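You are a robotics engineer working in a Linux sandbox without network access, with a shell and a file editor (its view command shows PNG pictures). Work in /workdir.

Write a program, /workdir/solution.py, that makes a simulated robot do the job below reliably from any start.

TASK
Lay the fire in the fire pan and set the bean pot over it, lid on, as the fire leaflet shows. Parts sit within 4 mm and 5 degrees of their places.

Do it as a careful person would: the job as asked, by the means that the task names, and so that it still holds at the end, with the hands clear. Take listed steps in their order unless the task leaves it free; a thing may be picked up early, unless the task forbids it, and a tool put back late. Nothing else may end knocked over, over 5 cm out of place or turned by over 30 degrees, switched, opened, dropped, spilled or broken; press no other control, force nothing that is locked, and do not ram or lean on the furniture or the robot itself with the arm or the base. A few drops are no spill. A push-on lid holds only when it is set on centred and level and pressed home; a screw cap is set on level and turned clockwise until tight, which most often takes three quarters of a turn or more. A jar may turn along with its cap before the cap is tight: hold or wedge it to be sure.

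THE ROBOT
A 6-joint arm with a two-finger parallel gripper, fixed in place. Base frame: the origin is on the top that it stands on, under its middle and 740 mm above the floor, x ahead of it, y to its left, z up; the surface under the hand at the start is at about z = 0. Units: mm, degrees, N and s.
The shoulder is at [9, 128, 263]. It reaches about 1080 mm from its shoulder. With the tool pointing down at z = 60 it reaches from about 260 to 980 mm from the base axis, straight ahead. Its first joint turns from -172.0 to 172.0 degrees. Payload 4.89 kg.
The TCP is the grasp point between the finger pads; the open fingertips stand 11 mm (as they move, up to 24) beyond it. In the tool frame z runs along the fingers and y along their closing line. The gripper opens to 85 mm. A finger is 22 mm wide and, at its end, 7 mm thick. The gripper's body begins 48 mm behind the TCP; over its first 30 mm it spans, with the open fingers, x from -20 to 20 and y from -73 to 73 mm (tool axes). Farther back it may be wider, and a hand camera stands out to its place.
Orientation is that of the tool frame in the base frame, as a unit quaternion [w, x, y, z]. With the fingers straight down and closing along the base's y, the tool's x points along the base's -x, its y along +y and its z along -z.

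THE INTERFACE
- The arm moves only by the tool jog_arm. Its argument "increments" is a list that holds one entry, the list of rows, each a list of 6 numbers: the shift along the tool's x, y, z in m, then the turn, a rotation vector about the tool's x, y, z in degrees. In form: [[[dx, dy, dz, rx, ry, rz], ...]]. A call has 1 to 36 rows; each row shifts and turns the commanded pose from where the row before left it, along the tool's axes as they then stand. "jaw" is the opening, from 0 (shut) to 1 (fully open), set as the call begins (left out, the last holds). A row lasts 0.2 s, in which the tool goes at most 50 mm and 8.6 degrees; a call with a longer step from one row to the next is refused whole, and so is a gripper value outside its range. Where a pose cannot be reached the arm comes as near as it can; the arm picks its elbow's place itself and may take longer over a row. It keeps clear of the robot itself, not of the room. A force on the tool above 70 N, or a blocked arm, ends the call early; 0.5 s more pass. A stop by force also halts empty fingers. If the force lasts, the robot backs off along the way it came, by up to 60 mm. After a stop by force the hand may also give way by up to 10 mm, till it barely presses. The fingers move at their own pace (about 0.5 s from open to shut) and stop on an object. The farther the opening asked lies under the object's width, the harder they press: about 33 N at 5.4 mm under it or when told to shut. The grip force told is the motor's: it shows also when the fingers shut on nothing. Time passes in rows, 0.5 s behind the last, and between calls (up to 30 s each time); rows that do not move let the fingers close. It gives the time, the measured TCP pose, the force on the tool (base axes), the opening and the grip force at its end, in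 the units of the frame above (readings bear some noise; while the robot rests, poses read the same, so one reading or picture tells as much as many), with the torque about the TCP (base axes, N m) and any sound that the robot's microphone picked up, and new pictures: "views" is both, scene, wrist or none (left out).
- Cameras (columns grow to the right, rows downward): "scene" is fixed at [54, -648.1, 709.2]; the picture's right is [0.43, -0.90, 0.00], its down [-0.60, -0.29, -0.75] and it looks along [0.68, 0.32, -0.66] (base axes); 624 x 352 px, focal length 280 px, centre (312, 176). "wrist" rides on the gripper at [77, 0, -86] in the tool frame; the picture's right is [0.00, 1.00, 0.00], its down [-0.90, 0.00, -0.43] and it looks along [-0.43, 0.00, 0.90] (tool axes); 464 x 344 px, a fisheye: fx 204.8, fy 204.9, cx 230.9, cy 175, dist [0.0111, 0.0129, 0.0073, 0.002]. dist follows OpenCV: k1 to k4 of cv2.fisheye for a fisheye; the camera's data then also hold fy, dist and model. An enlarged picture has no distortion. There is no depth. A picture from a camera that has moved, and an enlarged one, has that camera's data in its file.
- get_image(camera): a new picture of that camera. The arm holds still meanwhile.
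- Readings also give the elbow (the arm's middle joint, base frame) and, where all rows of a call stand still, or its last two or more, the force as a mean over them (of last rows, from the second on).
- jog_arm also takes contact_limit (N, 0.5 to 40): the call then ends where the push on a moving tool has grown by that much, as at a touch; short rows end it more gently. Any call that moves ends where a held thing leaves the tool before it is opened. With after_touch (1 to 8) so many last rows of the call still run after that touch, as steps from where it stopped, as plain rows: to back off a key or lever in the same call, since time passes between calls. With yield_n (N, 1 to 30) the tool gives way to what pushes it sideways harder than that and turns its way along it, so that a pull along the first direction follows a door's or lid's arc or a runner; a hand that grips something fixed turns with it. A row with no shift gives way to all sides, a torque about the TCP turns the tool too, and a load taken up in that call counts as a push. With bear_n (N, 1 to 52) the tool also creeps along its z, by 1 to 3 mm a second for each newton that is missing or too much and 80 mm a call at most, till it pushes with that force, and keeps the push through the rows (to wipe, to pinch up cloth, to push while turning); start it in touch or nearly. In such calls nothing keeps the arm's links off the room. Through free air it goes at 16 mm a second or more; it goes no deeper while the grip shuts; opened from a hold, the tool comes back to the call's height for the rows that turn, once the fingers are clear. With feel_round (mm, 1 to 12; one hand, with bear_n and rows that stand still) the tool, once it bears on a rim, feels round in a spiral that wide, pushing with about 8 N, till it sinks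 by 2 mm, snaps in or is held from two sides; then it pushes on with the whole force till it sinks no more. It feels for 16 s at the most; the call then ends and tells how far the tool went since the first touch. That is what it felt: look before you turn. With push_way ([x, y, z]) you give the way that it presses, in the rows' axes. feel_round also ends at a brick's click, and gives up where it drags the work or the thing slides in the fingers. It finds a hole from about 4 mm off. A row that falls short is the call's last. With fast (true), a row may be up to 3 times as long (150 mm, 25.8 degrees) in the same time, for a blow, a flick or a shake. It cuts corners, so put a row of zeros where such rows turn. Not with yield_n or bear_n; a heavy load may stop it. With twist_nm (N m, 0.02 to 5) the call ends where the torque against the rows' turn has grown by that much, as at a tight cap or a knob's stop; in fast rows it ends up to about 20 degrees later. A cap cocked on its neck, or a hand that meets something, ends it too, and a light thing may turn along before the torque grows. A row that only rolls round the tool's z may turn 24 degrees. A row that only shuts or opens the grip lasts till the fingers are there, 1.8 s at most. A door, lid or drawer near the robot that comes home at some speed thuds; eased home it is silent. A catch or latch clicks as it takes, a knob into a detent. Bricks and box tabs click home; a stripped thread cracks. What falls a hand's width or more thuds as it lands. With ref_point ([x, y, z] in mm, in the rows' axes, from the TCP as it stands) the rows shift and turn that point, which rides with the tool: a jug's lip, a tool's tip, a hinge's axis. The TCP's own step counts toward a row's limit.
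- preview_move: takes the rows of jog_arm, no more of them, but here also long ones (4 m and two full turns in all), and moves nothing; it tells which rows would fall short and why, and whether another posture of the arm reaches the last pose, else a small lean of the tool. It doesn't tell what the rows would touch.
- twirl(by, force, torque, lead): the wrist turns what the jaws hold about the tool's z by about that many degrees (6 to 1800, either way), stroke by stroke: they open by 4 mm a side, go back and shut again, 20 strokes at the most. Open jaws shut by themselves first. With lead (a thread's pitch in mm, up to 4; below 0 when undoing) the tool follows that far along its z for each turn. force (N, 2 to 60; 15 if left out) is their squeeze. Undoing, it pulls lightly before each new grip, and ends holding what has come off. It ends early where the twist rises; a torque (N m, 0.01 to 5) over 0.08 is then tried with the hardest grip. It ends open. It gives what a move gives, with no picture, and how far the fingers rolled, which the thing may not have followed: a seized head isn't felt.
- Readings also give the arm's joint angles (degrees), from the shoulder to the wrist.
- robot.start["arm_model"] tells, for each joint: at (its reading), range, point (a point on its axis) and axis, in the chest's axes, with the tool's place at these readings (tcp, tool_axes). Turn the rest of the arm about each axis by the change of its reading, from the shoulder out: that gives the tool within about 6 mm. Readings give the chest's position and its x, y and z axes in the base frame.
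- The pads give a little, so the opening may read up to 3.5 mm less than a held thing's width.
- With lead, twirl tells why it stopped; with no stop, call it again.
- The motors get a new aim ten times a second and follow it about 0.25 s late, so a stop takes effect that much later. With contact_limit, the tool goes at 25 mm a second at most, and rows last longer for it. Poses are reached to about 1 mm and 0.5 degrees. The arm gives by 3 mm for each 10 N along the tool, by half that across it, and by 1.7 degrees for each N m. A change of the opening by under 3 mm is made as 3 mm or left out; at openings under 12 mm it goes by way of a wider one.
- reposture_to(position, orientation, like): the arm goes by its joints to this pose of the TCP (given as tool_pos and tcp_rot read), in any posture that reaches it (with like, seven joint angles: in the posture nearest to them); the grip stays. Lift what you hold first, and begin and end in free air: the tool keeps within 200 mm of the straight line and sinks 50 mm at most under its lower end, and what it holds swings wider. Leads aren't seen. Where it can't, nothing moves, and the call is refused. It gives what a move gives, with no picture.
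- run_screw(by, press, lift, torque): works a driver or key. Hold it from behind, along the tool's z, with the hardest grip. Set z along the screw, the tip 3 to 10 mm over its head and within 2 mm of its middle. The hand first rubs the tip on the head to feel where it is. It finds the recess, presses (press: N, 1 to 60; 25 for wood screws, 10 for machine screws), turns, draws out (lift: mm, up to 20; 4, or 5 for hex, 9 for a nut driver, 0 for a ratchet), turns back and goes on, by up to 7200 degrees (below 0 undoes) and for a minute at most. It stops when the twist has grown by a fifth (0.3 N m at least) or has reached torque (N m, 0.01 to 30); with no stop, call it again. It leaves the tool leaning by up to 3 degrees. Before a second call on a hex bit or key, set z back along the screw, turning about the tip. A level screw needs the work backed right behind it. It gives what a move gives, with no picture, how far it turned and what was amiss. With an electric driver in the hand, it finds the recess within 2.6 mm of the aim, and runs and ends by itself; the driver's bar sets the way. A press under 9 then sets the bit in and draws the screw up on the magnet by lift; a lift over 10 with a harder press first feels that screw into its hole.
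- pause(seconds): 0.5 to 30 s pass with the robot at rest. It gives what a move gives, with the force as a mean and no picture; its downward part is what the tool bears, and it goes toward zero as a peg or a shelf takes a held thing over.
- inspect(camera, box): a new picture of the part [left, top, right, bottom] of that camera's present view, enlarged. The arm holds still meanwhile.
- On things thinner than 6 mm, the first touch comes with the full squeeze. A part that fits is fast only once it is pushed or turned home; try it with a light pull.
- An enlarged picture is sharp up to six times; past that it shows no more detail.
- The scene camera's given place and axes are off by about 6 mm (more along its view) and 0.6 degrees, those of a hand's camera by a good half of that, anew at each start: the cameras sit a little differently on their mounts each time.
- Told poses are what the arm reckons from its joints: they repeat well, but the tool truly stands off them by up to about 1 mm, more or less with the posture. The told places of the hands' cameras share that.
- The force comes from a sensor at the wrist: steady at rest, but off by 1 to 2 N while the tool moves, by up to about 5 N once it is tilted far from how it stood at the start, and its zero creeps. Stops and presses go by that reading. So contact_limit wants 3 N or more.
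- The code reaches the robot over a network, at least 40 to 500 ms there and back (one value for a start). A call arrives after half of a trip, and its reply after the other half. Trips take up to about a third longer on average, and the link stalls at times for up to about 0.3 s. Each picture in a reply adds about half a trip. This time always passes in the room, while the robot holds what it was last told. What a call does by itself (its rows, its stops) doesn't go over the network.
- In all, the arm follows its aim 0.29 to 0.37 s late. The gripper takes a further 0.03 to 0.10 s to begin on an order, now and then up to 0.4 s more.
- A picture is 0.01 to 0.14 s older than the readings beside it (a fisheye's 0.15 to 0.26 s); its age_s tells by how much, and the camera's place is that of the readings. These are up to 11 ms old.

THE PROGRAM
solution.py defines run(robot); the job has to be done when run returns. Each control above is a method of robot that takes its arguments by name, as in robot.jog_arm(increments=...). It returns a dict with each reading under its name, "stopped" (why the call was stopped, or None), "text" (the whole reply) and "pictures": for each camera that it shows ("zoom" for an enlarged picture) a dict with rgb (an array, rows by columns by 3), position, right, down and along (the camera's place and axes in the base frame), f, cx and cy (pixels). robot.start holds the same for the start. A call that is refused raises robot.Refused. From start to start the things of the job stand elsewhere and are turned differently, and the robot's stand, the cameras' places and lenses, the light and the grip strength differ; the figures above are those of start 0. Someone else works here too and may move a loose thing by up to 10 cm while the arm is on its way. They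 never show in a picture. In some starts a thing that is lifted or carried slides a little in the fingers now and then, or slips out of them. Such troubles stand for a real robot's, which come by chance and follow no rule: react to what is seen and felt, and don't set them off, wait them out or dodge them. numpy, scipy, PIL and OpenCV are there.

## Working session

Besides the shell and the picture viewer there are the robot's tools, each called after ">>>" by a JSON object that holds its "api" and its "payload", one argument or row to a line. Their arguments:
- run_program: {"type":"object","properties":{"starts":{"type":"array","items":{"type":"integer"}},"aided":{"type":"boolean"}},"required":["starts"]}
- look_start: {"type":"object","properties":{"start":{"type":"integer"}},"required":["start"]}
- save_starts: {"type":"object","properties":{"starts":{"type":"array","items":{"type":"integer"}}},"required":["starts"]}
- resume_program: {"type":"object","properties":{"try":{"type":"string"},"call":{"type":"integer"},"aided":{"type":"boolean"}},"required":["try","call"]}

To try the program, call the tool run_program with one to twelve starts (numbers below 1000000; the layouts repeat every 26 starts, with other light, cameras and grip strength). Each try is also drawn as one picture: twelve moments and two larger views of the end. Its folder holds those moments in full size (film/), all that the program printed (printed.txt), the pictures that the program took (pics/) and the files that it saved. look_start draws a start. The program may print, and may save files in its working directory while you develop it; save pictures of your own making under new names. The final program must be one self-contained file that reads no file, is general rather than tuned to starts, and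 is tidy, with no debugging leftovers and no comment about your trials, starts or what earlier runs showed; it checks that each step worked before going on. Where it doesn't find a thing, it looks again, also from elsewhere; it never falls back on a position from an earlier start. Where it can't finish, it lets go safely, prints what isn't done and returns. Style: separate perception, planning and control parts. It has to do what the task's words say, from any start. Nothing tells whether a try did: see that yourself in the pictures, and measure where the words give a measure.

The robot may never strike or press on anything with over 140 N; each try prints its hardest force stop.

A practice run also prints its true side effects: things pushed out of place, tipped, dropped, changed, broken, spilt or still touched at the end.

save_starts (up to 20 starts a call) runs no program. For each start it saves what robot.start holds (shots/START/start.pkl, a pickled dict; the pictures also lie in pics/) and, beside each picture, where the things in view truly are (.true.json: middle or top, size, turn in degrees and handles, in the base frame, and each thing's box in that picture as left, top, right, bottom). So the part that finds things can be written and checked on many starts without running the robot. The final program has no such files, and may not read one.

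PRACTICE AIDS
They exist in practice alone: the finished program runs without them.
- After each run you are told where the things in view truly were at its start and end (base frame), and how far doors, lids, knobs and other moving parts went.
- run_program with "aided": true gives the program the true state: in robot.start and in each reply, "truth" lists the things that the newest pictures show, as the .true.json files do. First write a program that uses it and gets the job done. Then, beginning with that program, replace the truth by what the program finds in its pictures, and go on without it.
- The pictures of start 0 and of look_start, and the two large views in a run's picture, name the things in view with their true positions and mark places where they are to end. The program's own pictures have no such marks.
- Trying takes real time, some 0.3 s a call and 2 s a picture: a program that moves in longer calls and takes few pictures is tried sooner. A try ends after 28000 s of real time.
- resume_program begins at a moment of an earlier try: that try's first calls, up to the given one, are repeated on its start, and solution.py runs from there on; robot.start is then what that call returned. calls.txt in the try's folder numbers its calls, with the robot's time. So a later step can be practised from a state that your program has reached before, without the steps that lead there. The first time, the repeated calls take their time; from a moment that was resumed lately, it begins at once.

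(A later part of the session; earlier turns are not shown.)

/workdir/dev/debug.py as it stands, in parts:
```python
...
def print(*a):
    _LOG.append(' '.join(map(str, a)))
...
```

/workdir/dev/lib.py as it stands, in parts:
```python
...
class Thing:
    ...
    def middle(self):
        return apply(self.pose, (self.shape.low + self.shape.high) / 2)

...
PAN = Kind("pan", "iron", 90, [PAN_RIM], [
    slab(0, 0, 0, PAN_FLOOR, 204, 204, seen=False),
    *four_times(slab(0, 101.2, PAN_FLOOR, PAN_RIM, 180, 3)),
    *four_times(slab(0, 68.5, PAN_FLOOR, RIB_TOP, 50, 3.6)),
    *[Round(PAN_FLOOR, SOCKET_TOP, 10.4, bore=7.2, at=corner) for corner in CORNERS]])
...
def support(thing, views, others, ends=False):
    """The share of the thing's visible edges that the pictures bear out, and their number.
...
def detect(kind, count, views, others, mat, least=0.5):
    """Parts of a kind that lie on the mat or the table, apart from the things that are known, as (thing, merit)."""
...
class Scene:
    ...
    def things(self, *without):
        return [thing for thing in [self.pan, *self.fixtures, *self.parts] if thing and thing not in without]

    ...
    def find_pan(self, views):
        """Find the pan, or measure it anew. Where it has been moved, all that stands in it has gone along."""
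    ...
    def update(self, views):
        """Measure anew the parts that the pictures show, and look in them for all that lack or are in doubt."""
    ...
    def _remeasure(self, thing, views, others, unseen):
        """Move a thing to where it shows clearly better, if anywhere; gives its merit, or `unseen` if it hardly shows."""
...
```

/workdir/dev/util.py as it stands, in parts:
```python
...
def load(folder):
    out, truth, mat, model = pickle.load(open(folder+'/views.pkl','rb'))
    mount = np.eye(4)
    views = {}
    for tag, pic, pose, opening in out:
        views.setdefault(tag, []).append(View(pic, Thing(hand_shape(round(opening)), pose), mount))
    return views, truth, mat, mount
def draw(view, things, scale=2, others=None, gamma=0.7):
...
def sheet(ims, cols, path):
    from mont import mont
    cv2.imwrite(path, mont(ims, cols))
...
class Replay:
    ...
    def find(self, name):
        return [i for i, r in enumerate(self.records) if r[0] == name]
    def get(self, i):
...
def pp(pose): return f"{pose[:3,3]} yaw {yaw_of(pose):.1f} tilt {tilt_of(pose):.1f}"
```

```bash
cd /workdir && cat dev/debug.py dev/inject.py dev/t16.py dev/util.py dev/sum.py dev/log.sh dev/mk.sh
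```

```text
# ---- development hooks
import pickle, time, traceback
np.set_printoptions(precision=2, suppress=True, linewidth=200)
_LOG = []
def print(*a):
    _LOG.append(' '.join(map(str, a)))
_TRUTH = {'now': [], 'start': None}
def _true(thing):
    mid = apply(thing.pose, (thing.shape.low + thing.shape.high) / 2)
    c = [t for t in _TRUTH['now'] if t['name'].endswith(thing.shape.name)]
    if not c: return ''
    t = min(c, key=lambda t: np.linalg.norm(np.subtract(t.get('centre', t.get('top')), mid)))
    dy = wrap(yaw_of(thing.pose) - t['yaw'] - 90 * (thing.shape is POT), thing.shape.period or 1e-9)
    return f" | est-true {mid - t.get('centre', t.get('top'))} {dy:.1f} T{t.get('tilt', 0):.0f}"
_N = [0]
def _pp(pose): return f"{pose[:3,3]} yaw {yaw_of(pose):.1f} tilt {tilt_of(pose):.1f}"
def _draw(tag, view, things, others=()):
    im = (255*(view.picture['rgb'][..., ::-1]/255.)**0.75).astype(np.uint8)
    im = cv2.resize(im, None, fx=1.5, fy=1.5, interpolation=cv2.INTER_CUBIC)
    for t, col in zip(things, [(0,0,255)]+[(0,255,255)]*20):
        px = visible_outline(t, view, [o for o in [*things, *others] if o is not t])[1]
        for u, v in (px + 0.5) * 1.5 - 0.5: cv2.circle(im, (int(u*16), int(v*16)), 10, col, -1, cv2.LINE_AA, 4)
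    _N[0] += 1
    cv2.imwrite(f"d{_N[0]:03d}_{tag}.jpg", im)
    return _N[0]
def _wrap(owner, name, after):
    inner = getattr(owner, name) if owner else globals()[name]
    def outer(*a, **k):
        r = inner(*a, **k); after(r, *a, **k); return r
    if owner: setattr(owner, name, outer)
    else: globals()[name] = outer
_inner_follow = Arm.follow
def _follow(arm, poses, **o):
    r = 'EXC'
    try:
        r = _inner_follow(arm, poses, **o); return r
    finally:
        text = arm.reply['text']; tail = [l for l in text.split('\n') if 'sound' in l.lower() or 'heard' in l.lower() or 'reach' in l or ('stopped' in l and 'changed by as much' not in l)]
        if 'contact_limit' in o or o.get('jaw') == 0 or r is not True or tail:
            print(f"    {'touch' if 'contact_limit' in o else 'shut' if o.get('jaw') == 0 else 'jog'} {len(poses)} {r} t={arm.reply.get('time_s')} at {arm.pose[:3,3]} err {arm.pose[:3,3]-poses[-1][:3,3]} w={arm.opening} F={arm.reply['contact_force']}" + (' REPLY ' + ' / '.join(tail)[:300] if tail else ''))
Arm.follow = _follow
def _confirm(r, scene, part, views):
    n = _draw('look_'+part.shape.name, views[-1], [part], scene.things(part))
    print(f"  [{n}] confirm {part.shape.name} {r} {_pp(part.pose)} sup {[round(float(support(part,[v],scene.things(part))[0]),2) for v in views]}" + _true(part))
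_wrap(Scene, 'confirm', _confirm)
def _inhand(r, held, view, others):
    d = r[0].pose @ inverse(held.pose)
    print(f"  inhand {held.shape.name} share {r[1]:.2f} shift {r[0].position-held.position} rot {rotation_vector(d)} world {_pp(view.hand.pose @ r[0].pose)}" + _true(r[0].moved(view.hand.pose)))
_wrap(None, 'find_in_hand', _inhand)
def _drift(r, scene, step, view, held):
    n = _draw('hand_'+step.kind.name, view, [held]+[b.moved(r) for b in scene.bearers(step)], scene.things(*scene.bearers(step), scene.pan))
    print(f"  [{n}] drift {r[:2,3]}")
_wrap(Scene, 'drift', _drift)
def _update(r, scene, views):
    n = [_draw('study', v, scene.parts, [scene.pan]) for v in views][-1:] if scene.built else []
    def tell(p):
        e = _true(p)
        return f"{p.shape.name} {p.middle.round().astype(int).tolist()}" + (f' T{tilt_of(p.pose):.0f}' if tilt_of(p.pose) > 1 else '')
    print(f'  {n} update {len(views)} cpu={time.process_time():.0f} built {len(scene.built)} lacking {len(scene.steps) - len(scene.parts)}:', '; '.join(map(tell, scene.loose)))
_wrap(Scene, 'update', _update)
_wrap(None, 'calibrate', lambda r, t, v: print('  calibrate', len(v), _pp(t.pose), v[0].mount[:3,3], rotation_vector(v[0].mount)))
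def _before(owner, name, f):
    inner = getattr(owner, name)
    def outer(*a, **k):
        f(*a, **k); return inner(*a, **k)
    setattr(owner, name, outer)
_before(Builder, 'take', lambda b, part, grip: print(f"== {part.shape.name} t={b.arm.reply.get('time_s')} cpu={time.process_time():.0f}: {_pp(part.pose)} grip at {grip.pose[:3,3]} lean {180-tilt_of(part.pose@grip.pose):.0f} open {grip.opening} joints {np.array(b.arm.kinematics.joints(part.pose@grip.pose))}"))
def _check(r, scene, step, part, view):
    n = _draw('laid_'+step.kind.name, view, [part], scene.things(part))
    e = inverse(scene.pan.pose @ step.place) @ part.pose
    print(f"  [{n}] LAID {step.kind.name} {r} share {merit(part, [view], scene.things(part)):.2f} off {e[:2,3]} yaw {wrap(yaw_of(e), step.kind.period or 1e-9):.1f}" + _true(part))
_wrap(Scene, 'check', _check)
_before(Builder, 'take_note', lambda b, t: print("TROUBLE", b.scene.next_step.name if b.scene.next_step else 'end', '-', t, f"t={b.arm.reply.get('time_s')}"))
_before(Builder, 'clear', lambda b, parts: print("NOTE clear", [(p.shape.name, *p.middle.round().astype(int).tolist()) for p in parts]))
_before(Builder, 'put_back', lambda b: print("NOTE put back"))
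_wrap(Arm, 'reaches', lambda r, *a: r or print("NOTE route refused by preview"))
def _undisturbed(r, scene, view, held):
    n = _draw('side', view, [scene.pan, *scene.built], list(held))
    print(f"  [{n}] side {r}", ' '.join(f"{p.shape.name[:3]} %.2f/%d" % support(p, [view], [*held, *scene.things(p)]) for p in [scene.pan, *scene.built[-4:]]))
_wrap(Scene, 'undisturbed', _undisturbed)
_wrap(Builder, 'lower', lambda r, *a: print(f"  proud {r:.1f}"))
_wrap(Planner, 'shove', lambda r, *a: print("  SHOVE", r and [_pp(p) for p in r]))
_wrap(Planner, 'free_spot', lambda r, *a: print("  SPOT", r is not None and _pp(r)))

# ---- recording for offline replay
import io
_RECORDS, _VIEWS = [], []
_NAMES = {id(v): k for k, v in list(globals().items()) if isinstance(v, Shape)}
class _Pickler(pickle.Pickler):
    def persistent_id(self, obj):
        if isinstance(obj, View):
            meta = {k: v for k, v in obj.picture.items() if k != 'rgb'}
            opening = next(o for o in range(0, 86) if hand_shape(o) is obj.hand.shape) if not hasattr(obj, '_o') else obj._o
            obj._o = opening
            return ('view', meta, opening, obj.hand.pose.copy(), obj.mount.copy())
        if callable(obj) and getattr(obj, '__name__', '') in ('grips', 'makeshift_grips'):
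            return ('shape', obj.__name__)
        if isinstance(obj, Shape):
            return ('shape', _NAMES.get(id(obj), 'HOLDER'))
        if isinstance(obj, (Scene, Thing, Step, Grip, Planner, Kinematics)):
            self.keep.append(obj)
        return None
    def reducer_override(self, obj):
        if isinstance(obj, type) and obj.__name__ in globals() and globals()[obj.__name__] is obj and obj.__module__ == Thing.__module__:
            return eval, (f"__import__('lib').{obj.__name__}",)
        return NotImplemented
def _record(owner, name):
    inner = getattr(owner, name) if owner else globals()[name]
    def outer(*a, **k):
        buf = io.BytesIO(); p = _Pickler(buf); p.keep = []
        try:
            p.dump((a, k)); _RECORDS.append((name, _N[0], buf.getvalue()))
        except Exception as e: print('record failed', name, e)
        return inner(*a, **k)
    if owner: setattr(owner, name, outer)
    else: globals()[name] = outer
for _o, _n in ((Scene, 'update'), (Scene, 'confirm'), (Scene, 'drift'), (Scene, 'check'), (Scene, 'undisturbed'), (None, 'find_in_hand'), (None, 'calibrate'), (Planner, 'routes'), (Planner, 'grip'), (Planner, 'placing'), (Planner, 'shove')):
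    if hasattr(_o, _n) if _o else _n in globals(): _record(_o, _n)
def _score(robot):
    if 'truth' not in robot.start: return
    g = [t for t in robot.start['truth'] if 'grate' in t['name']][0]
    pan = level(*g['centre'][:2], 12, g['yaw']) @ shift(-205, -30)
    seen = robot.get_image(camera='scene')['truth'] + robot.get_image(camera='wrist')['truth']
    out = []
    for step in leaflet_steps():
        goal = pan @ step.place; mid = apply(goal, (step.kind.low + step.kind.high) / 2)
        c = [t for t in seen if t['name'].endswith(step.kind.name)]
        t = min(c, key=lambda t: np.linalg.norm(np.subtract(t['centre'], mid)), default=None)
        e = np.linalg.norm(np.subtract(t['centre'], mid)) if t else 99
        out.append(f"{step.kind.name[:3]} " + ('?' if e > 17 else f"{e:.1f}/{wrap(t['yaw'] + 90 * (step.kind is POT) - yaw_of(goal), step.kind.period or 1e-9):.0f}"))
    print('SCORE', ' '.join(out))
_ALL_TRUTH = []
_run = run
def run(robot):
    class Spy:
        Refused, start = robot.Refused, robot.start
        def __getattr__(self, name):
            def call(**k):
                r = getattr(robot, name)(**k)
                if r.get('pictures') and 'truth' in r:
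                    _TRUTH['now'] = r['truth']; _TRUTH['robot'] = robot
                    _TRUTH['recent'] = dict(enumerate(r['truth']))
                    _ALL_TRUTH.append((len(_RECORDS), r['truth']))
                return r
            return call
    try:
        _run(Spy())
    except BaseException:
        print(traceback.format_exc()); print('NOTE CRASH')
    finally:
        try: _score(robot)
        except Exception: print(traceback.format_exc())
        open('log.txt', 'w').write('\n'.join(_LOG) + '\n')
        pickle.dump(_RECORDS, open('records.pkl', 'wb')); pickle.dump(_ALL_TRUTH, open('truths.pkl', 'wb'))


# ---- fault injection: let go of the held part on its way
_INJECT = dict(p=0.33, armed=None, rng=None, left=7)
_inner_approach = Builder.approach
def _approach(b, goal, height):
    I = _INJECT
    I['rng'] = I['rng'] or np.random.default_rng(int(abs(b.robot.start['pictures']['scene']['position'][0] + b.robot.start['pictures']['scene']['f']) * 1000) + 1)
    p = I['p'] * {'ring': 1.6, 'lid': 1.5, 'stick': 0.9}.get(b.held.shape.name, 1)
    I['armed'] = b if I['left'] > 0 and I['rng'].random() < p else None
    try: return _inner_approach(b, goal, height)
    finally: I['armed'] = None
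Builder.approach = _approach
_plain_follow = Arm.follow
def _dropping_follow(arm, poses, **o):
    I = _INJECT; b = I['armed']
    if b is None: return _plain_follow(arm, poses, **o)
    I['armed'] = None; I['left'] -= 1
    most = 3 if b.held.shape is POT else min(len(poses), 7) if I['rng'].random() < 0.5 else len(poses)
    k = int(I['rng'].integers(1, most + 1))
    _plain_follow(arm, poses[:k])
    print('NOTE INJECT', b.held.shape.name, f'row {k}/{len(poses)} at', b.held.moved(arm.pose).middle.round())
    _plain_follow(arm, [arm.aim], jaw=min(1, (b.grip.opening + 8) / 85))
    arm.come_to_rest()
    raise Dropped('it slipped out of the fingers')
Arm.follow = _dropping_follow
"""replay updates against the truth: t16.py run [indices]"""
from util import *
from multiprocessing import Pool
def truth_at(T, i, n):
    seen = []
    for k, tr in [t for t in T if t[0] <= i][-n:]:
        for t in tr:
            if 'centre' in t and not any(u['name'] == t['name'] and np.linalg.norm(np.subtract(u['centre'], t['centre'])) < 3 for u in seen): seen.append(t)
    return seen
def one(job):
    run, i = job
    R = Replay('/workdir/runs/'+run); T = pickle.load(open(R.folder+'/truths.pkl','rb'))
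    (scene, views), _ = R.get(i); tr = truth_at(T, i, len(views))
    t0 = time.process_time(); b0 = len(scene.built)
    scene.update(views); out = []
    for kind in (PAN, *Scene.LARGEST_FIRST):
        mine = [p for p in [scene.pan, *scene.parts] if p.shape is kind]; true = [t for t in tr if t['name'].endswith(kind.name)]
        d = lambda p, t: np.linalg.norm((p.middle - t['centre'])[:2 if kind is PAN else 3])
        for t in true:
            p = min(mine, key=lambda p: d(p, t), default=None)
            e = d(p, t) if p else 999
            tl = t['tilt'] if kind is LEG else abs(wrap(t['tilt'], 90))
            if e > 3.6 or (kind not in (STARTER,) and abs(tl - tilt_of(p.pose)) > 6):
                out.append(f"{kind.name}{np.int_(t['centre']).tolist()}T{t['tilt']}" + (f" e{e:.0f} T{tilt_of(p.pose):.0f}" if e < 35 else ' MISS'))
        for p in mine:
            if min([d(p, t) for t in true], default=999) > 35 and max(v.shows(p.points[::5], scene.things(p)).mean() for v in views) > 0.5: out.append(f"GHOST {kind.name}{np.int_(p.middle).tolist()}")
    if '-d' in sys.argv: sheet([draw(v, [scene.pan, *scene.parts], 1.3) for v in views[:4]], 2, f'/workdir/pics/u_{i}.jpg')
    return f"{run[4:]} {i} {time.process_time()-t0:.0f}s built {b0}>{len(scene.built)} " + '; '.join(out) if out or len(scene.built) < b0 else None
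if __name__ == '__main__':
    cv2.setNumThreads(1)
    jobs = []
    for a in sys.argv[1:]:
        if a.startswith('-'): continue
        run, *idx = a.split(':')
        jobs += [(run, i) for i in (map(int, idx) if idx else Replay('/workdir/runs/'+run).find('update'))]
    import os
    with Pool(os.cpu_count()) as p: res = p.map(one, jobs, 1)
    last = None
    for r in filter(None, res):
        key = r.split(' ', 3)[3]
        if key != last: print(r[:230])
        last = key
    print(len(jobs), 'updates,', len(list(filter(None, res))), 'with remarks')
import pickle, sys, glob, json, time
sys.path.insert(0,'/workdir/dev')
from lib import *
import lib
np.set_printoptions(precision=2, suppress=True, linewidth=160)
def load(folder):
    out, truth, mat, model = pickle.load(open(folder+'/views.pkl','rb'))
    mount = np.eye(4)
    views = {}
    for tag, pic, pose, opening in out:
        views.setdefault(tag, []).append(View(pic, Thing(hand_shape(round(opening)), pose), mount))
    return views, truth, mat, mount
def draw(view, things, scale=2, others=None, gamma=0.7):
    im = (255*(view.picture['rgb'][..., ::-1]/255.)**gamma).astype(np.uint8)
    im = cv2.resize(im, None, fx=scale, fy=scale, interpolation=cv2.INTER_CUBIC)
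    for t in things:
        lines = t.shape.outline(apply(inverse(t.pose), view.eye))
        p = apply(t.pose, lines[:, :3])
        p = p[view.shows(p, [o for o in (others if others is not None else things) if o is not t])]
        for u, v in (view.project(p) + 0.5) * scale - 0.5 if len(p) else []:
            cv2.circle(im, (int(u*16), int(v*16)), 12, (0, 0, 255), -1, cv2.LINE_AA, 4)
    return im
def sheet(ims, cols, path):
    from mont import mont
    cv2.imwrite(path, mont(ims, cols))
def tpose(t):
    return level(*t['centre'], t['yaw'])
import io
class Replay:
    def __init__(self, folder):
        self.folder = folder
        self.records = pickle.load(open(folder+'/records.pkl','rb'))
        self.pics = [(json.load(open(f)), f[:-5]+'.png') for f in sorted(glob.glob(folder+'/pics/*.json')) if 'true' not in f]
    def find(self, name):
        return [i for i, r in enumerate(self.records) if r[0] == name]
    def get(self, i):
        outer = self; cache = {}
        class U(pickle.Unpickler):
            def persistent_load(self, pid):
                if pid[0] == 'shape': return getattr(lib, pid[1])
                _, meta, opening, pose, mount = pid
                def cost(j):
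                    j = j.get('camera', j)
                    return np.abs(np.subtract(j['position'], meta['position'])).sum() + abs(j['cx']-meta['cx']) + abs(j['f']-meta['f']) + np.abs(np.subtract(j['along'], meta['along'])).sum()*10 + 10*abs(j.get('age_s',0)-meta.get('age_s',0))
                f = min(outer.pics, key=lambda p: cost(p[0]))[1]
                if f not in cache:
                    cache[f] = View(dict(meta, rgb=cv2.imread(f)[..., ::-1].copy()), Thing(hand_shape(opening), pose), mount); cache[f].file = f
                return cache[f]
        return U(io.BytesIO(self.records[i][2])).load()
def pp(pose): return f"{pose[:3,3]} yaw {yaw_of(pose):.1f} tilt {tilt_of(pose):.1f}"
import sys, re
for run in sys.argv[1:]:
    print('#', run); t = 0; last = ''
    for l in open(run + '/log.txt'):
        l = l.rstrip(); m = re.search(r' t=([\d.]+)', l)
        if m: t = float(m.group(1))
        out = None
        if l.startswith('TROUBLE') or l.startswith('SCORE') or 'SHOVE' in l or 'Error' in l or l.startswith('NOTE'): out = l
        elif 'REPLY' in l: out = 'REPLY ' + re.sub('stopped in row.*force on.*', 'STOP', l.split('REPLY')[1])[:110]
        elif 'inhand' in l:
            n = [float(x) for x in re.findall(r'-?\d+\.?\d*', l.split('world')[0])]
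            if n[0] < 0.7 or max(map(abs, n[1:4])) > 2.5 or max(map(abs, n[4:7])) > 2: out = re.sub(r'world.*tilt', 'tilt', l)
        elif 'proud' in l and abs(float(l.split()[-1])) > 2.5: out = l
        if out and out != last: print(f' {t:.0f}', re.sub(r' +', ' ', out)[:170]); last = out
cut -c1-${W:-200} $1/log.txt | sed 's/stopped in row.*force on.*/STOP/'
cd /workdir; cat src/[1-5]*.py > dev/lib.py; cat dev/lib.py dev/debug.py "$@" > solution.py; python -c "import solution"
```

```bash
cd /workdir && cp -r src bak/src_026 && sed -i 's/if min(\[d(p, t) for t in true\], default=999) > 35 and/if kind not in (PAN, LID) and min([d(p, t) for t in true], default=999) > 35 and/' dev/t16.py && sh dev/mk.sh dev/inject.py && cd dev && time timeout 560 python t16.py 026_start0 026_start3
```

```text
real	9m20.022s
user	0m0.719s
sys	0m0.072s
```

```bash
cd /workdir/dev && pkill -f t16.py; python -c "
from util import *
for r in ('026_start0','026_start3','026_start15','026_start16'):
    R=Replay('/workdir/runs/'+r); print(r, R.find('update'))
"; for s in 0 3; do grep -n "update\|TROUBLE\|NOTE" ../runs/026_start$s/log.txt | cut -c1-150 | head -70; done
```

```text
026_start0 [9, 47, 85, 104, 116, 128, 231, 236, 241, 246, 251, 295, 300, 305, 310, 315, 359, 364, 369, 374, 379, 391, 396, 401, 406, 411, 427, 432, 437, 442, 447, 473, 478, 483, 488, 525, 530, 535, 540, 569, 574, 579, 584, 589]
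026_start3 [9, 99, 150, 188, 193, 198, 203, 228, 240, 266, 286, 292, 298, 303, 308, 313, 318, 324, 329, 335]
026_start15 [9, 21, 31, 41, 51, 61, 71, 81, 91]
026_start16 [9, 21, 46, 60, 74, 92, 104, 168, 232, 244, 252, 277, 333, 347, 361, 377, 384, 391, 398, 405]
2:  [] update 5 cpu=17 built 0 lacking 0: grate [800, 142, 18]; ring [280, 122, 25]; pot [976, 201, 40]; lid [265, -55, 30]; stick [790, 9, 21]; stick
39:TROUBLE a stick of layer 1 - it slipped out of the fingers t=119.0
40:  [18] update 4 cpu=24 built 2 lacking 0: ring [277, 123, 25]; pot [976, 201, 40]; lid [265, -55, 30]; stick [790, 9, 21]; stick [483, -72, 21]; st
76:NOTE INJECT stick row 7/9 at [543.  82.  83.]
77:TROUBLE a stick of layer 2 - it slipped out of the fingers t=211.6
78:  [36] update 4 cpu=43 built 3 lacking 0: ring [280, 122, 25]; pot [976, 201, 40]; lid [263, -55, 30]; stick [789, 10, 21]; stick [791, -87, 22] T2
79:NOTE clear [('stick', 542, 87, 54), ('stick', 595, 156, 36)]
95:TROUBLE a stick of layer 1 - it slipped out of the fingers t=280.7
96:  [44] update 4 cpu=58 built 3 lacking 0: ring [280, 122, 25]; pot [974, 199, 40]; lid [263, -55, 30]; stick [790, 10, 21]; stick [791, -89, 23] T3
102:NOTE INJECT stick row 1/1 at [595. 153.  62.]
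103:TROUBLE a stick of layer 1 - it slipped out of the fingers t=325.7
104:  [50] update 4 cpu=61 built 4 lacking 0: ring [280, 122, 25]; pot [974, 199, 40]; lid [263, -55, 30]; stick [790, 10, 21]; stick [791, -89, 23] T
110:NOTE INJECT stick row 4/15 at [533. -16.  86.]
111:TROUBLE a stick of layer 2 - it slipped out of the fingers t=362.5
112:  [56] update 4 cpu=68 built 4 lacking 0: ring [278, 123, 25]; pot [974, 199, 40]; lid [263, -55, 30]; stick [790, 10, 21]; stick [791, -89, 23] T
223:NOTE INJECT leg row 3/3 at [512. 195. 137.]
224:TROUBLE a leg - it slipped out of the fingers t=604.7
225:  [104] update 4 cpu=98 built 11 lacking 1: ring [280, 122, 25]; pot [974, 199, 40]; lid [263, -55, 30]; leg [430, 32, 76]; leg [430, 197, 76]
226:  [108] update 4 cpu=118 built 11 lacking 1: ring [278, 122, 25]; pot [974, 199, 40]; lid [263, -55, 30]; leg [430, 32, 76]; leg [430, 197, 76]
227:  [112] update 4 cpu=136 built 11 lacking 1: ring [280, 122, 25]; pot [974, 199, 40]; lid [265, -55, 30]; leg [430, 32, 76]; leg [430, 197, 76]
228:  [116] update 4 cpu=154 built 11 lacking 1: ring [280, 122, 25]; pot [974, 199, 40]; lid [265, -55, 30]; leg [430, 32, 76]; leg [430, 197, 76]
229:  [120] update 4 cpu=171 built 11 lacking 1: ring [280, 122, 25]; pot [974, 199, 40]; lid [265, -55, 30]; leg [430, 32, 76]; leg [430, 197, 76]
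322:TROUBLE a leg - it does not go into its place t=888.1
323:NOTE put back
325:  [142] update 4 cpu=196 built 11 lacking 1: ring [280, 122, 25]; pot [974, 199, 40]; lid [265, -55, 30]; leg [430, 197, 76]; leg [431, 29, 40] T8
326:  [146] update 4 cpu=215 built 11 lacking 1: ring [278, 122, 25]; pot [974, 199, 40]; lid [265, -55, 30]; leg [430, 197, 76]; leg [431, 29, 40] T8
327:  [150] update 4 cpu=233 built 11 lacking 1: ring [280, 122, 25]; pot [974, 199, 40]; lid [265, -55, 30]; leg [430, 197, 76]; leg [431, 29, 40] T8
328:  [154] update 4 cpu=251 built 11 lacking 1: ring [280, 122, 25]; pot [976, 201, 40]; lid [265, -55, 30]; leg [430, 197, 76]; leg [431, 29, 40] T8
329:  [158] update 4 cpu=267 built 11 lacking 1: ring [280, 122, 25]; pot [976, 201, 40]; lid [265, -55, 30]; leg [430, 197, 76]; leg [431, 29, 40] T8
422:TROUBLE a leg - it does not go into its place t=1183.2
423:NOTE put back
425:  [180] update 4 cpu=291 built 11 lacking 1: ring [280, 122, 25]; pot [976, 201, 40]; lid [265, -55, 30]; leg [431, 29, 40] T89; leg [386, 197, 39
426:  [184] update 4 cpu=309 built 11 lacking 1: ring [280, 122, 25]; pot [976, 201, 40]; lid [265, -55, 30]; leg [431, 29, 40] T89; leg [386, 197, 39
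427:  [188] update 4 cpu=325 built 10 lacking 1: ring [280, 122, 25]; pot [976, 201, 40]; lid [265, -55, 30]; leg [431, 29, 40] T89; leg [386, 197, 39
428:  [192] update 4 cpu=341 built 10 lacking 1: ring [280, 122, 25]; pot [976, 201, 40]; lid [265, -55, 30]; leg [431, 29, 40] T89; leg [386, 197, 39
429:  [196] update 4 cpu=358 built 10 lacking 1: ring [280, 122, 25]; pot [976, 201, 40]; lid [265, -55, 30]; leg [431, 29, 40] T89; leg [386, 197, 39
430:NOTE clear [('stick', 597, 75, 36), ('stick', 555, 112, 54), ('stick', 635, 113, 54), ('stick', 595, 72, 72), ('stick', 595, 153, 72), ('stick', 6
438:NOTE INJECT stick row 4/10 at [695. 115. 157.]
440:TROUBLE a stick of layer 1 - it slipped out of the fingers t=1367.3
441:  [202] update 4 cpu=387 built 9 lacking 1: ring [280, 122, 25]; pot [976, 201, 40]; lid [265, -55, 30]; leg [431, 29, 40] T89; leg [386, 197, 39]
442:  [206] update 4 cpu=406 built 10 lacking 1: ring [279, 122, 25]; pot [976, 201, 40]; lid [265, -55, 30]; leg [431, 29, 40] T89; leg [386, 197, 39
443:  [210] update 4 cpu=423 built 10 lacking 1: ring [279, 122, 25]; pot [976, 201, 40]; lid [265, -55, 30]; leg [431, 29, 40] T89; leg [386, 197, 39
444:  [214] update 4 cpu=440 built 10 lacking 1: ring [280, 123, 25]; pot [976, 201, 40]; lid [265, -55, 30]; leg [431, 29, 40] T89; leg [386, 197, 39
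445:  [218] update 4 cpu=455 built 10 lacking 1: ring [280, 123, 25]; pot [976, 201, 40]; lid [265, -55, 30]; leg [431, 29, 40] T89; leg [386, 197, 39
446:NOTE clear [('stick', 684, 114, 29)]
457:TROUBLE a stick of layer 4 - it is no longer where it was t=1576.9
458:  [225] update 4 cpu=501 built 2 lacking 1: ring [280, 123, 25]; pot [976, 201, 40]; lid [265, -55, 30]; leg [431, 29, 40] T89; leg [386, 197, 39]
459:  [] update 4 cpu=540 built 0 lacking 2: ring [279, 122, 25]; pot [976, 201, 40]; lid [265, -55, 30]; leg [431, 29, 40] T89; leg [386, 197, 39] T8
460:  [] update 4 cpu=574 built 0 lacking 2: ring [279, 122, 25]; pot [976, 201, 40]; lid [265, -55, 30]; leg [431, 29, 40] T89; leg [386, 197, 39] T8
461:  [] update 4 cpu=590 built 0 lacking 1: ring [279, 122, 25]; pot [976, 201, 40]; lid [265, -55, 30]; leg [431, 29, 40] T89; leg [386, 197, 39] T8
462:  [] update 4 cpu=610 built 0 lacking 1: ring [279, 122, 25]; pot [976, 201, 40]; lid [265, -55, 30]; leg [431, 29, 40] T89; leg [386, 197, 39] T8
463:NOTE clear [('stick', 678, 115, 28), ('stick', 587, 153, 73), ('grate', 589, 112, 21), ('starter', 590, 113, 42), ('stick', 626, 113, 54), ('stick
475:NOTE clear [('stick', 678, 115, 28), ('stick', 587, 153, 73), ('grate', 589, 112, 21), ('starter', 590, 113, 42), ('stick', 626, 113, 54), ('leg',
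487:NOTE clear [('stick', 678, 115, 28), ('grate', 589, 112, 21), ('starter', 590, 113, 42), ('stick', 626, 113, 54), ('leg', 674, 195, 80), ('stick',
496:TROUBLE the grate - it is no longer where it was t=1834.8
497:  [] update 4 cpu=642 built 0 lacking 1: ring [279, 122, 25]; pot [974, 199, 40]; lid [265, -55, 30]; leg [431, 29, 40] T89; leg [386, 197, 39] T8
498:  [] update 4 cpu=658 built 0 lacking 1: ring [279, 122, 25]; pot [974, 199, 40]; lid [265, -55, 30]; leg [431, 29, 40] T89; leg [386, 197, 39] T8
499:  [] update 4 cpu=688 built 0 lacking 1: ring [279, 122, 25]; pot [974, 199, 40]; lid [265, -55, 30]; leg [431, 29, 40] T89; leg [386, 197, 39] T8
500:  [] update 4 cpu=704 built 0 lacking 1: ring [279, 122, 25]; pot [974, 199, 40]; lid [265, -55, 30]; leg [431, 29, 40] T89; leg [386, 197, 39] T8
501:NOTE clear [('stick', 678, 115, 28), ('grate', 589, 112, 21), ('starter', 590, 113, 42), ('leg', 674, 195, 80), ('stick', 589, 152, 38), ('stick',
513:NOTE clear [('stick', 678, 115, 28), ('grate', 589, 112, 21), ('starter', 590, 113, 42), ('leg', 674, 195, 80), ('stick', 589, 152, 38), ('stick',
526:NOTE clear [('stick', 678, 115, 28), ('grate', 589, 112, 21), ('starter', 590, 113, 42), ('leg', 674, 195, 80), ('stick', 589, 152, 38), ('stick',
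538:NOTE clear [('stick', 678, 115, 28), ('grate', 589, 112, 21), ('starter', 590, 113, 42), ('leg', 674, 195, 80), ('stick', 589, 152, 38), ('stick',
549:NOTE INJECT starter row 2/10 at [589. 112.  91.]
550:TROUBLE the grate - it slipped out of the fingers t=2069.2
551:  [] update 4 cpu=743 built 0 lacking 1: ring [279, 122, 25]; pot [974, 199, 40]; lid [265, -55, 30]; leg [431, 29, 40] T89; leg [386, 197, 39] T8
552:  [] update 4 cpu=757 built 0 lacking 1: ring [279, 122, 25]; pot [974, 199, 40]; lid [265, -55, 30]; leg [431, 29, 40] T89; leg [386, 197, 39] T8
553:  [] update 4 cpu=772 built 0 lacking 1: ring [279, 122, 25]; pot [974, 199, 40]; lid [265, -55, 30]; leg [431, 29, 40] T89; leg [386, 197, 39] T8
554:  [] update 4 cpu=785 built 0 lacking 1: ring [279, 122, 25]; pot [976, 201, 40]; lid [265, -55, 30]; leg [431, 29, 40] T89; leg [386, 197, 39] T8
555:NOTE clear [('stick', 678, 115, 28), ('grate', 589, 112, 21), ('leg', 674, 195, 80), ('stick', 589, 152, 38), ('stick', 602, 72, 39), ('starter', 
2:  [] update 5 cpu=16 built 0 lacking 0: grate [800, 142, 18]; ring [280, 122, 25]; pot [951, 131, 40]; lid [265, -55, 30]; stick [790, 8, 21]; stick
98:NOTE INJECT stick row 7/10 at [668.  12.  93.]
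99:TROUBLE a stick of layer 3 - it slipped out of the fingers t=242.5
100:  [42] update 4 cpu=30 built 6 lacking 0: ring [280, 122, 25]; pot [951, 131, 40]; lid [265, -55, 30]; stick [948, -40, 21]; stick [947, 8, 21]; s
151:NOTE INJECT stick row 5/17 at [887. -57. 134.]
153:TROUBLE a stick of layer 4 - it slipped out of the fingers t=365.5
154:  [66] update 4 cpu=36 built 9 lacking 0: ring [280, 122, 25]; pot [951, 131, 40]; lid [265, -55, 30]; leg [429, 142, 76]; leg [431, 32, 76]; leg 
190:NOTE INJECT leg row 1/3 at [458. 161. 124.]
191:TROUBLE a leg - it slipped out of the fingers t=463.1
192:  [84] update 4 cpu=58 built 11 lacking 1: ring [280, 122, 25]; pot [951, 131, 40]; lid [265, -55, 30]; leg [431, 32, 76]; leg [430, 198, 76]
193:  [88] update 4 cpu=78 built 11 lacking 1: ring [280, 122, 25]; pot [951, 131, 40]; lid [265, -55, 30]; leg [431, 32, 76]; leg [430, 198, 76]
194:  [92] update 4 cpu=97 built 11 lacking 1: ring [280, 122, 25]; pot [951, 131, 40]; lid [265, -55, 30]; leg [431, 32, 76]; leg [430, 198, 76]
195:  [96] update 4 cpu=117 built 11 lacking 0: ring [280, 122, 25]; pot [951, 131, 40]; lid [265, -55, 30]; leg [431, 32, 76]; leg [430, 198, 76]; le
216:NOTE INJECT leg row 10/13 at [651.  49. 188.]
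217:TROUBLE a leg - it slipped out of the fingers t=650.9
218:  [108] update 4 cpu=152 built 9 lacking 0: ring [280, 122, 25]; pot [951, 131, 40]; lid [265, -55, 30]; stick [500, 113, 50] T28; leg [583, 29, 2
219:NOTE clear [('stick', 500, 113, 50), ('leg', 583, 29, 27), ('stick', 633, 113, 54), ('stick', 633, 117, 90), ('stick', 594, 75, 72), ('stick', 596
228:NOTE INJECT stick row 9/12 at [755. 118. 124.]
230:TROUBLE a stick of layer 2 - it slipped out of the fingers t=711.8
231:  [114] update 4 cpu=174 built 9 lacking 0: ring [280, 122, 25]; pot [951, 131, 40]; lid [265, -55, 30]; stick [500, 113, 50] T28; leg [583, 29, 2
232:NOTE clear [('stick', 500, 113, 50), ('leg', 583, 29, 27), ('stick', 633, 113, 54), ('stick', 594, 75, 72), ('stick', 596, 152, 72)]
244:NOTE clear [('stick', 500, 113, 50), ('leg', 583, 29, 27), ('stick', 633, 113, 54), ('stick', 594, 75, 72)]
255:NOTE clear [('stick', 500, 113, 50), ('leg', 583, 29, 27), ('stick', 633, 113, 54)]
264:NOTE INJECT stick row 1/13 at [633. 113.  97.]
265:TROUBLE a stick of layer 2 - it slipped out of the fingers t=809.7
266:  [124] update 4 cpu=197 built 7 lacking 0: ring [280, 122, 25]; pot [951, 131, 40]; lid [265, -55, 30]; stick [500, 113, 50] T28; leg [583, 29, 2
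267:NOTE clear [('stick', 500, 113, 50), ('leg', 583, 29, 27), ('stick', 633, 113, 54)]
278:NOTE clear [('stick', 500, 113, 50), ('leg', 583, 29, 27)]
288:NOTE clear [('leg', 583, 29, 27)]
290:TROUBLE a stick of layer 2 - no grip on it is free t=895.7
291:  [132] update 4 cpu=219 built 7 lacking 0: ring [280, 122, 25]; pot [951, 131, 40]; lid [265, -55, 30]; leg [583, 29, 27] T90; stick [755, 118, 2
292:NOTE clear [('leg', 583, 29, 27)]
294:TROUBLE a stick of layer 2 - no grip on it is free t=910.7
295:  [136] update 4 cpu=237 built 7 lacking 0: ring [280, 122, 25]; pot [951, 131, 40]; lid [265, -55, 30]; leg [583, 29, 27] T90; stick [755, 118, 2
296:NOTE clear [('leg', 583, 29, 27)]
298:TROUBLE a stick of layer 2 - no grip on it is free t=945.0
299:  [140] update 4 cpu=255 built 7 lacking 1: ring [280, 122, 25]; pot [951, 131, 40]; lid [265, -55, 30]; leg [583, 29, 27] T90; stick [755, 118, 2
300:  [144] update 4 cpu=275 built 7 lacking 1: ring [280, 122, 25]; pot [951, 131, 40]; lid [265, -55, 30]; leg [583, 29, 27] T90; stick [755, 118, 2
301:  [148] update 4 cpu=292 built 7 lacking 1: ring [280, 122, 25]; pot [951, 131, 40]; lid [265, -55, 30]; leg [583, 29, 27] T90; stick [755, 118, 2
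302:  [152] update 4 cpu=310 built 7 lacking 1: ring [280, 122, 25]; pot [951, 131, 40]; lid [265, -55, 30]; leg [583, 29, 27] T90; stick [755, 118, 2
303:  [156] update 4 cpu=327 built 7 lacking 1: ring [280, 122, 25]; pot [951, 131, 40]; lid [265, -55, 30]; leg [583, 29, 27] T90; stick [755, 118, 2
304:NOTE clear [('leg', 583, 29, 27)]
306:TROUBLE a stick of layer 2 - no grip on it is free t=1110.6
307:  [160] update 4 cpu=344 built 7 lacking 1: ring [280, 122, 25]; pot [951, 131, 40]; lid [265, -55, 30]; leg [583, 29, 27] T90; stick [755, 118, 2
308:  [164] update 4 cpu=363 built 7 lacking 0: ring [280, 122, 25]; pot [951, 131, 40]; lid [265, -55, 30]; leg [583, 29, 27] T90; stick [755, 118, 2
309:NOTE clear [('leg', 583, 29, 27)]
311:TROUBLE a stick of layer 2 - no grip on it is free t=1176.5
312:  [168] update 4 cpu=366 built 7 lacking 0: ring [280, 122, 25]; pot [951, 131, 40]; lid [265, -55, 30]; leg [583, 29, 27] T90; stick [755, 118, 2
313:NOTE clear [('leg', 583, 29, 27)]
315:TROUBLE a stick of layer 2 - no grip on it is free t=1212.7
```

```bash
cd /workdir/dev && cat > t17.py <<'E'
from util import *
R = Replay('/workdir/runs/026_start16'); T = pickle.load(open(R.folder+'/truths.pkl','rb'))
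for i in (60, 74):
    (scene, views), _ = R.get(i)
    print(i, 'pan before', pp(scene.pan.pose), [p.shape.name for p in scene.built])
    print([ (t['name'], t.get('centre'), t.get('yaw')) for k, tr in T if k<=i for t in tr if 'pan' in t['name']][-2:])
    pan = copy.copy(scene.pan); print('remeasure', scene._remeasure(pan, views, scene.things(scene.pan), 1.0), pp(pan.pose))
    for t, s in detect(PAN, 1, views, scene.fixtures, scene.mat, least=0.3): print('  det', s, pp(t.pose))
    scene.find_pan(views)
    sheet([draw(v, [scene.pan, *scene.built], 1.3) for v in views[:4]], 2, f'/workdir/pics/u_{i}.jpg')
(scene, views), _ = R.get(168)
for p in scene.built: print(p.shape.name, support(p, views, scene.things(p)), support(p, views, []))
E
python t17.py; grep -n "TROUBLE\|NOTE\|side False" ../runs/026_start16/log.txt | head -8 | cut -c1-150
```

```text
60 pan before [594.3  112.59  11.99] yaw 0.1 tilt 0.0 ['grate']
[]
remeasure 0.12117529088338533 [594.3  112.59  11.99] yaw 0.1 tilt 0.0
  det 0.7194668699338446 [604.3  143.75  12.  ] yaw 87.4 tilt 0.0
74 pan before [604.3  143.75  12.  ] yaw -2.6 tilt 0.0 ['grate']
[]
remeasure 0.2258178588339007 [604.3  143.75  12.  ] yaw -2.6 tilt 0.0
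  det 0.7106380233689972 [608.9  155.96  12.  ] yaw 86.9 tilt 0.0
grate (np.float64(0.6947666724290579), 770) (np.float64(0.39500846165784925), 1401)
starter (np.float64(0.8679853985347202), 423) (np.float64(0.8679853985347202), 423)
stick (np.float64(0.8573866852018007), 396) (np.float64(0.7097660250319016), 466)
stick (np.float64(0.8662787062050032), 447) (np.float64(0.7152831021374549), 528)
stick (np.float64(0.88784526229343), 420) (np.float64(0.88784526229343), 420)
8:NOTE INJECT grate row 7/9 at [628. 118.  81.]
9:TROUBLE the grate - it slipped out of the fingers t=80.2
31:NOTE INJECT starter row 5/10 at [535.  -3.  90.]
32:TROUBLE the fire starter - it slipped out of the fingers t=171.7
39:  [17] side False pan 0.22/486 gra 0.24/281
40:TROUBLE the fire starter - the parts in the pan have been moved t=215.4
41:NOTE put back
49:  [24] side False pan 0.28/504 gra 0.24/285
```

View /workdir/pics/u_60.jpg

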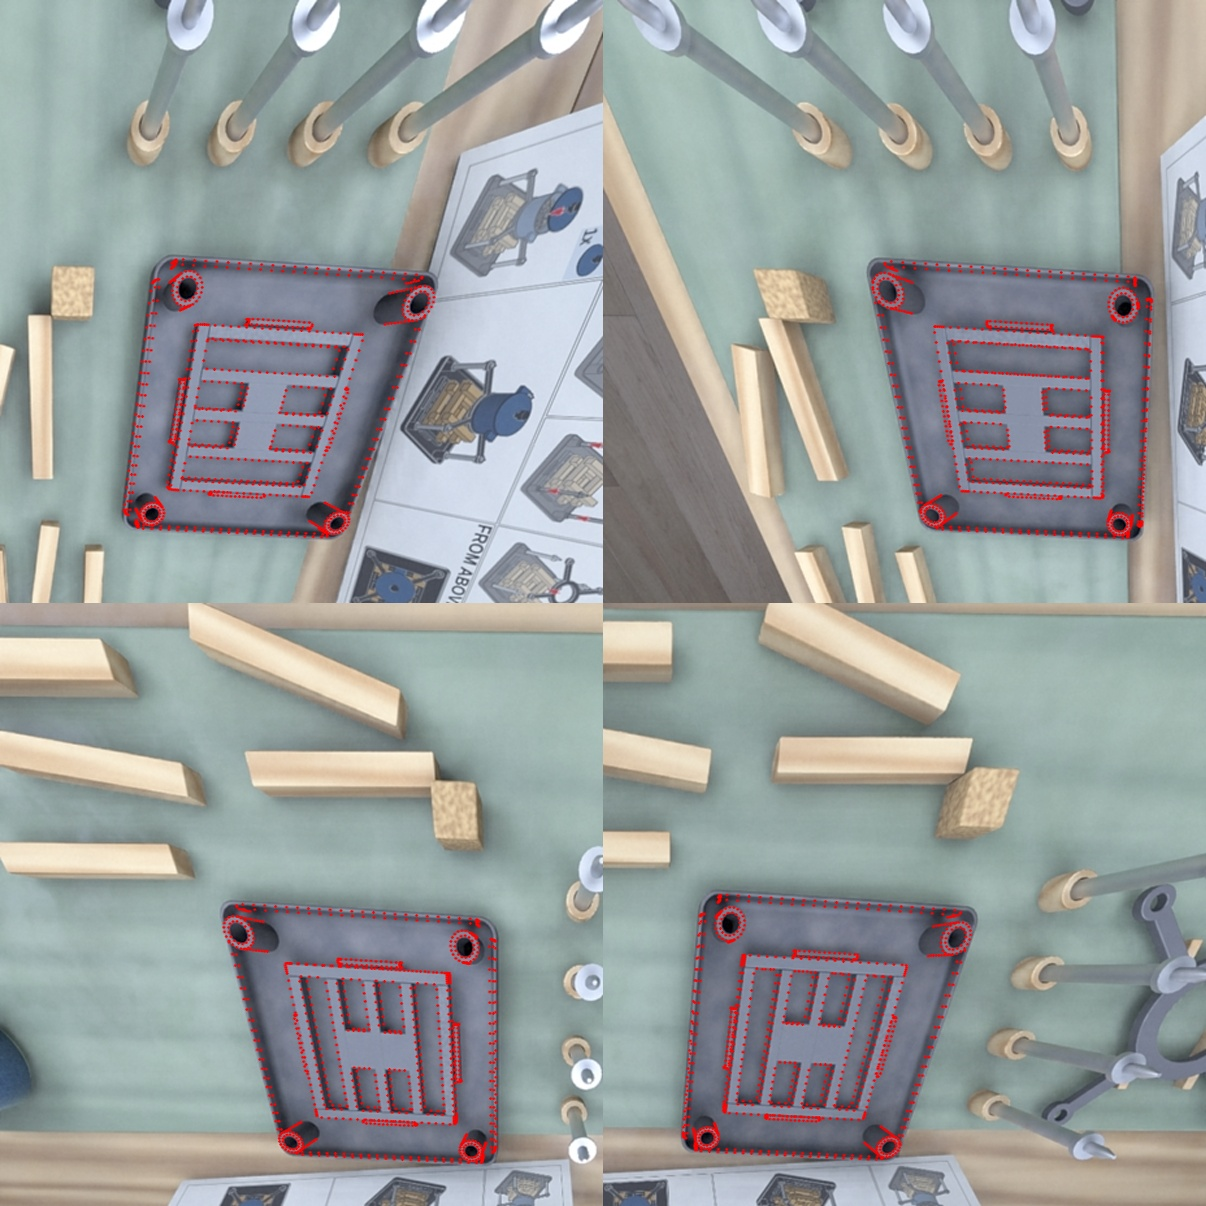

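```bash
cd /workdir && ls runs/026_start16 | grep -v "^d[0-9]" ; cat runs/026_start16/printed.txt | head -20 | cut -c1-300; W=150 sh dev/log.sh runs/026_start16 | sed -n 30,66p
```

```text
calls.txt
film
film.png
log.txt
pics
printed.txt
records.pkl
solution.py
truths.pkl
    shut 1 True t=165.0 at [488.7 -90.4  40. ] err [-0.33  1.32  0.36] w=30.0 F=[-0.2, -0.2, 0.4]
NOTE INJECT starter row 5/10 at [535.  -3.  90.]
TROUBLE the fire starter - it slipped out of the fingers t=171.7
  [14] update 4 cpu=34 built 1 lacking 0: ring [280, 122, 25]; pot [980, 152, 40]; lid [296, -103, 30]; stick [764, -42, 21]; stick [790, 9, 21]; stic
== starter t=190.0 cpu=34: [518.92 -14.11  27.  ] yaw -0.7 tilt 0.0 grip at [ 0.    0.   12.64] lean 0 open 50 joints [459.24 131.05  71.97]
  [15] confirm starter True [519.92 -13.85  27.  ] yaw -0.7 tilt 0.0 sup [0.96] | est-true [-0.08  0.15  0.  ] -3.7 T90
  [16] confirm starter True [519.41 -14.64  27.  ] yaw -0.9 tilt 0.0 sup [0.88, 0.88] | est-true [-0.59 -0.64  0.  ] -3.9 T90
    touch 10 True t=208.5 at [519.1 -14.2  39.2] err [-0.29  1.79 -0.48] w=50.4 F=[-0.4, 0.1, -0.2]
    shut 1 True t=210.6 at [519.1 -14.2  39.4] err [-0.29  1.79 -0.28] w=30.0 F=[0.0, -0.3, 0.2]
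  [17] side False pan 0.22/486 gra 0.24/281
TROUBLE the fire starter - the parts in the pan have been moved t=215.4
NOTE put back
    touch 7 False t=220.8 at [519.5 -14.5  39.6] err [0.11 1.49 3.92] w=30.0 F=[-0.5, -0.6, 0.5]
  [21] update 4 cpu=38 built 1 lacking 0: ring [280, 122, 25]; pot [980, 152, 40]; lid [296, -103, 30]; stick [764, -42, 21]; stick [790, 9, 21]; stic
== starter t=245.7 cpu=39: [519.47 -14.96  27.4 ] yaw -1.2 tilt 0.1 grip at [-0.   -0.   12.64] lean 0 open 50 joints [ 460.18  130.89 -107.53]
  [22] confirm starter True [518.05 -15.53  27.4 ] yaw -1.8 tilt 0.0 sup [0.94] | est-true [-0.95 -0.53  0.4 ] -2.8 T90
  [23] confirm starter True [518.38 -15.07  27.4 ] yaw -1.4 tilt 0.0 sup [0.95, 0.94] | est-true [-0.62 -0.07  0.4 ] -2.4 T90
    touch 10 True t=261.7 at [518.6 -14.6  39.7] err [ 0.26  1.79 -0.58] w=50.4 F=[-0.4, -0.4, 0.5]
    shut 1 True t=263.8 at [518.5 -14.6  39.8] err [ 0.16  1.79 -0.48] w=30.0 F=[0.2, -0.1, 0.6]
  [24] side False pan 0.28/504 gra 0.24/285
TROUBLE the fire starter - the parts in the pan have been moved t=268.8
NOTE put back
    touch 7 False t=274.0 at [518.7 -14.9  42.1] err [0.36 1.49 5.82] w=30.0 F=[0.3, -0.3, 0.1]
  [28] update 4 cpu=43 built 1 lacking 0: ring [280, 122, 25]; pot [980, 152, 40]; lid [296, -103, 30]; stick [764, -42, 21]; stick [790, 9, 21]; stic
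== starter t=296.5 cpu=43: [518.71 -15.34  29.8 ] yaw -1.6 tilt 0.2 grip at [-0.    0.   12.64] lean 0 open 50 joints [458.7  131.11 -17.37]
  [29] confirm starter True [517.38 -16.78  29.8 ] yaw -1.8 tilt 0.0 sup [0.94] | est-true [-1.62 -1.78  2.8 ] -2.8 T90
  [30] confirm starter True [517.08 -15.61  29.8 ] yaw -1.5 tilt 0.0 sup [0.87, 0.94] | est-true [-1.92 -0.61  2.8 ] -2.5 T90
    touch 10 True t=313.7 at [517.9 -15.3  42.6] err [0.85 1.41 0.16] w=50.4 F=[0.1, -0.1, -0.2]
    shut 1 True t=315.2 at [517.9 -15.3  42.6] err [0.85 1.41 0.16] w=30.0 F=[0.0, -0.4, -0.1]
  [31] side True pan 0.59/512 gra 0.83/296
  inhand starter share 0.89 shift [0.33 0.08 0.49] rot [ 0.02 -0.13  0.03] world [609.39 157.94  66.52] yaw -3.4 tilt 0.2 | est-true [-1.61 -0.06  2.5
  [32] drift [0. 0.]
    touch 2 True t=325.3 at [610.3 155.8  63.9] err [ 0.59  1.39 -0.39] w=30.0 F=[0.4, 0.0, -0.1]
  inhand starter share 0.91 shift [-0.64 -0.08  0.26] rot [-0.01 -0.03 -0.02] world [609.61 155.82  50.45] yaw -3.3 tilt 0.2 | est-true [-1.39 -0.18  
  [33] drift [0. 0.]
    touch 1 True t=328.7 at [610.4 156.6  59.6] err [1.01 1.58 0.05] w=30.0 F=[0.6, -0.2, -0.5]
    touch 7 False t=330.4 at [610.8 156.5  57.7] err [1.84 1.67 8.15] w=30.0 F=[0.5, -0.5, 0.4]
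```

```bash
cd /workdir/dev && cat > t17.py <<'E'
from util import *
R = Replay('/workdir/runs/026_start16'); T = pickle.load(open(R.folder+'/truths.pkl','rb'))
(scene, views), _ = R.get(168)
print(pp(scene.pan.pose), [(p.shape.name, p.middle.round()) for p in scene.loose])
inner = lib.surest
def spy(found, others):
    r = inner(found, others); print('  surest', [(t.shape.name, t.middle.round(), round(float(s),2), t in r) for t, s in found]); return r
lib.surest = spy
scene.update(views)
print([(p.shape.name, p.middle.round(1)) for p in scene.built], [(p.shape.name, p.middle.round()) for p in scene.loose], pp(scene.pan.pose))
E
python t17.py | cut -c1-900
```

```text
[608.9  155.96  12.  ] yaw -3.1 tilt 0.0 [('ring', array([280., 122.,  25.])), ('pot', array([980., 152.,  40.])), ('lid', array([ 296., -103.,   30.])), ('stick', array([946., -40.,  21.])), ('stick', array([997.,  35.,  22.])), ('stick', array([790., -89.,  21.])), ('stick', array([947., -89.,  21.])), ('leg', array([429., 142.,  76.])), ('leg', array([430.,  87.,  76.])), ('leg', array([430.,  32.,  76.])), ('leg', array([428., 197.,  76.]))]
  surest [('pan', array([609., 156.,  30.]), 0.69, True)]
  surest [('grate', array([610., 156.,  21.]), 0.75, False)]
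  surest [('stick', array([737.,  23.,  21.]), 0.81, True)]
  surest [('leg', array([428., 142.,  76.]), 0.75, True)]
  surest [('grate', array([610., 156.,  21.]), 0.75, False), ('grate', array([609., 156.,  22.]), 0.77, False)]
[('starter', array([609.5, 157. ,  42. ])), ('stick', array([611.3, 196.6,  36. ])), ('stick', array([607.2, 115.5,  36. ])), ('stick', array([569.8, 158.1,  54. ]))] [('ring', array([276., 123.,  25.])), ('pot', array([980., 152.,  40.])), ('lid', array([ 296., -103.,   30.])), ('stick', array([946., -40.,  21.])), ('stick', array([997.,  35.,  22.])), ('stick', array([790., -89.,  21.])), ('stick', array([947., -87.,  21.])), ('leg', array([430.,  87.,  76.])), ('leg', array([430.,  32.,  76.])), ('leg', array([428., 197.,  76.])), ('stick', array([737.,  23.,  21.])), ('leg', array([428., 142.,  76.]))] [608.9  155.96  12.  ] yaw -3.1 tilt 0.0
```

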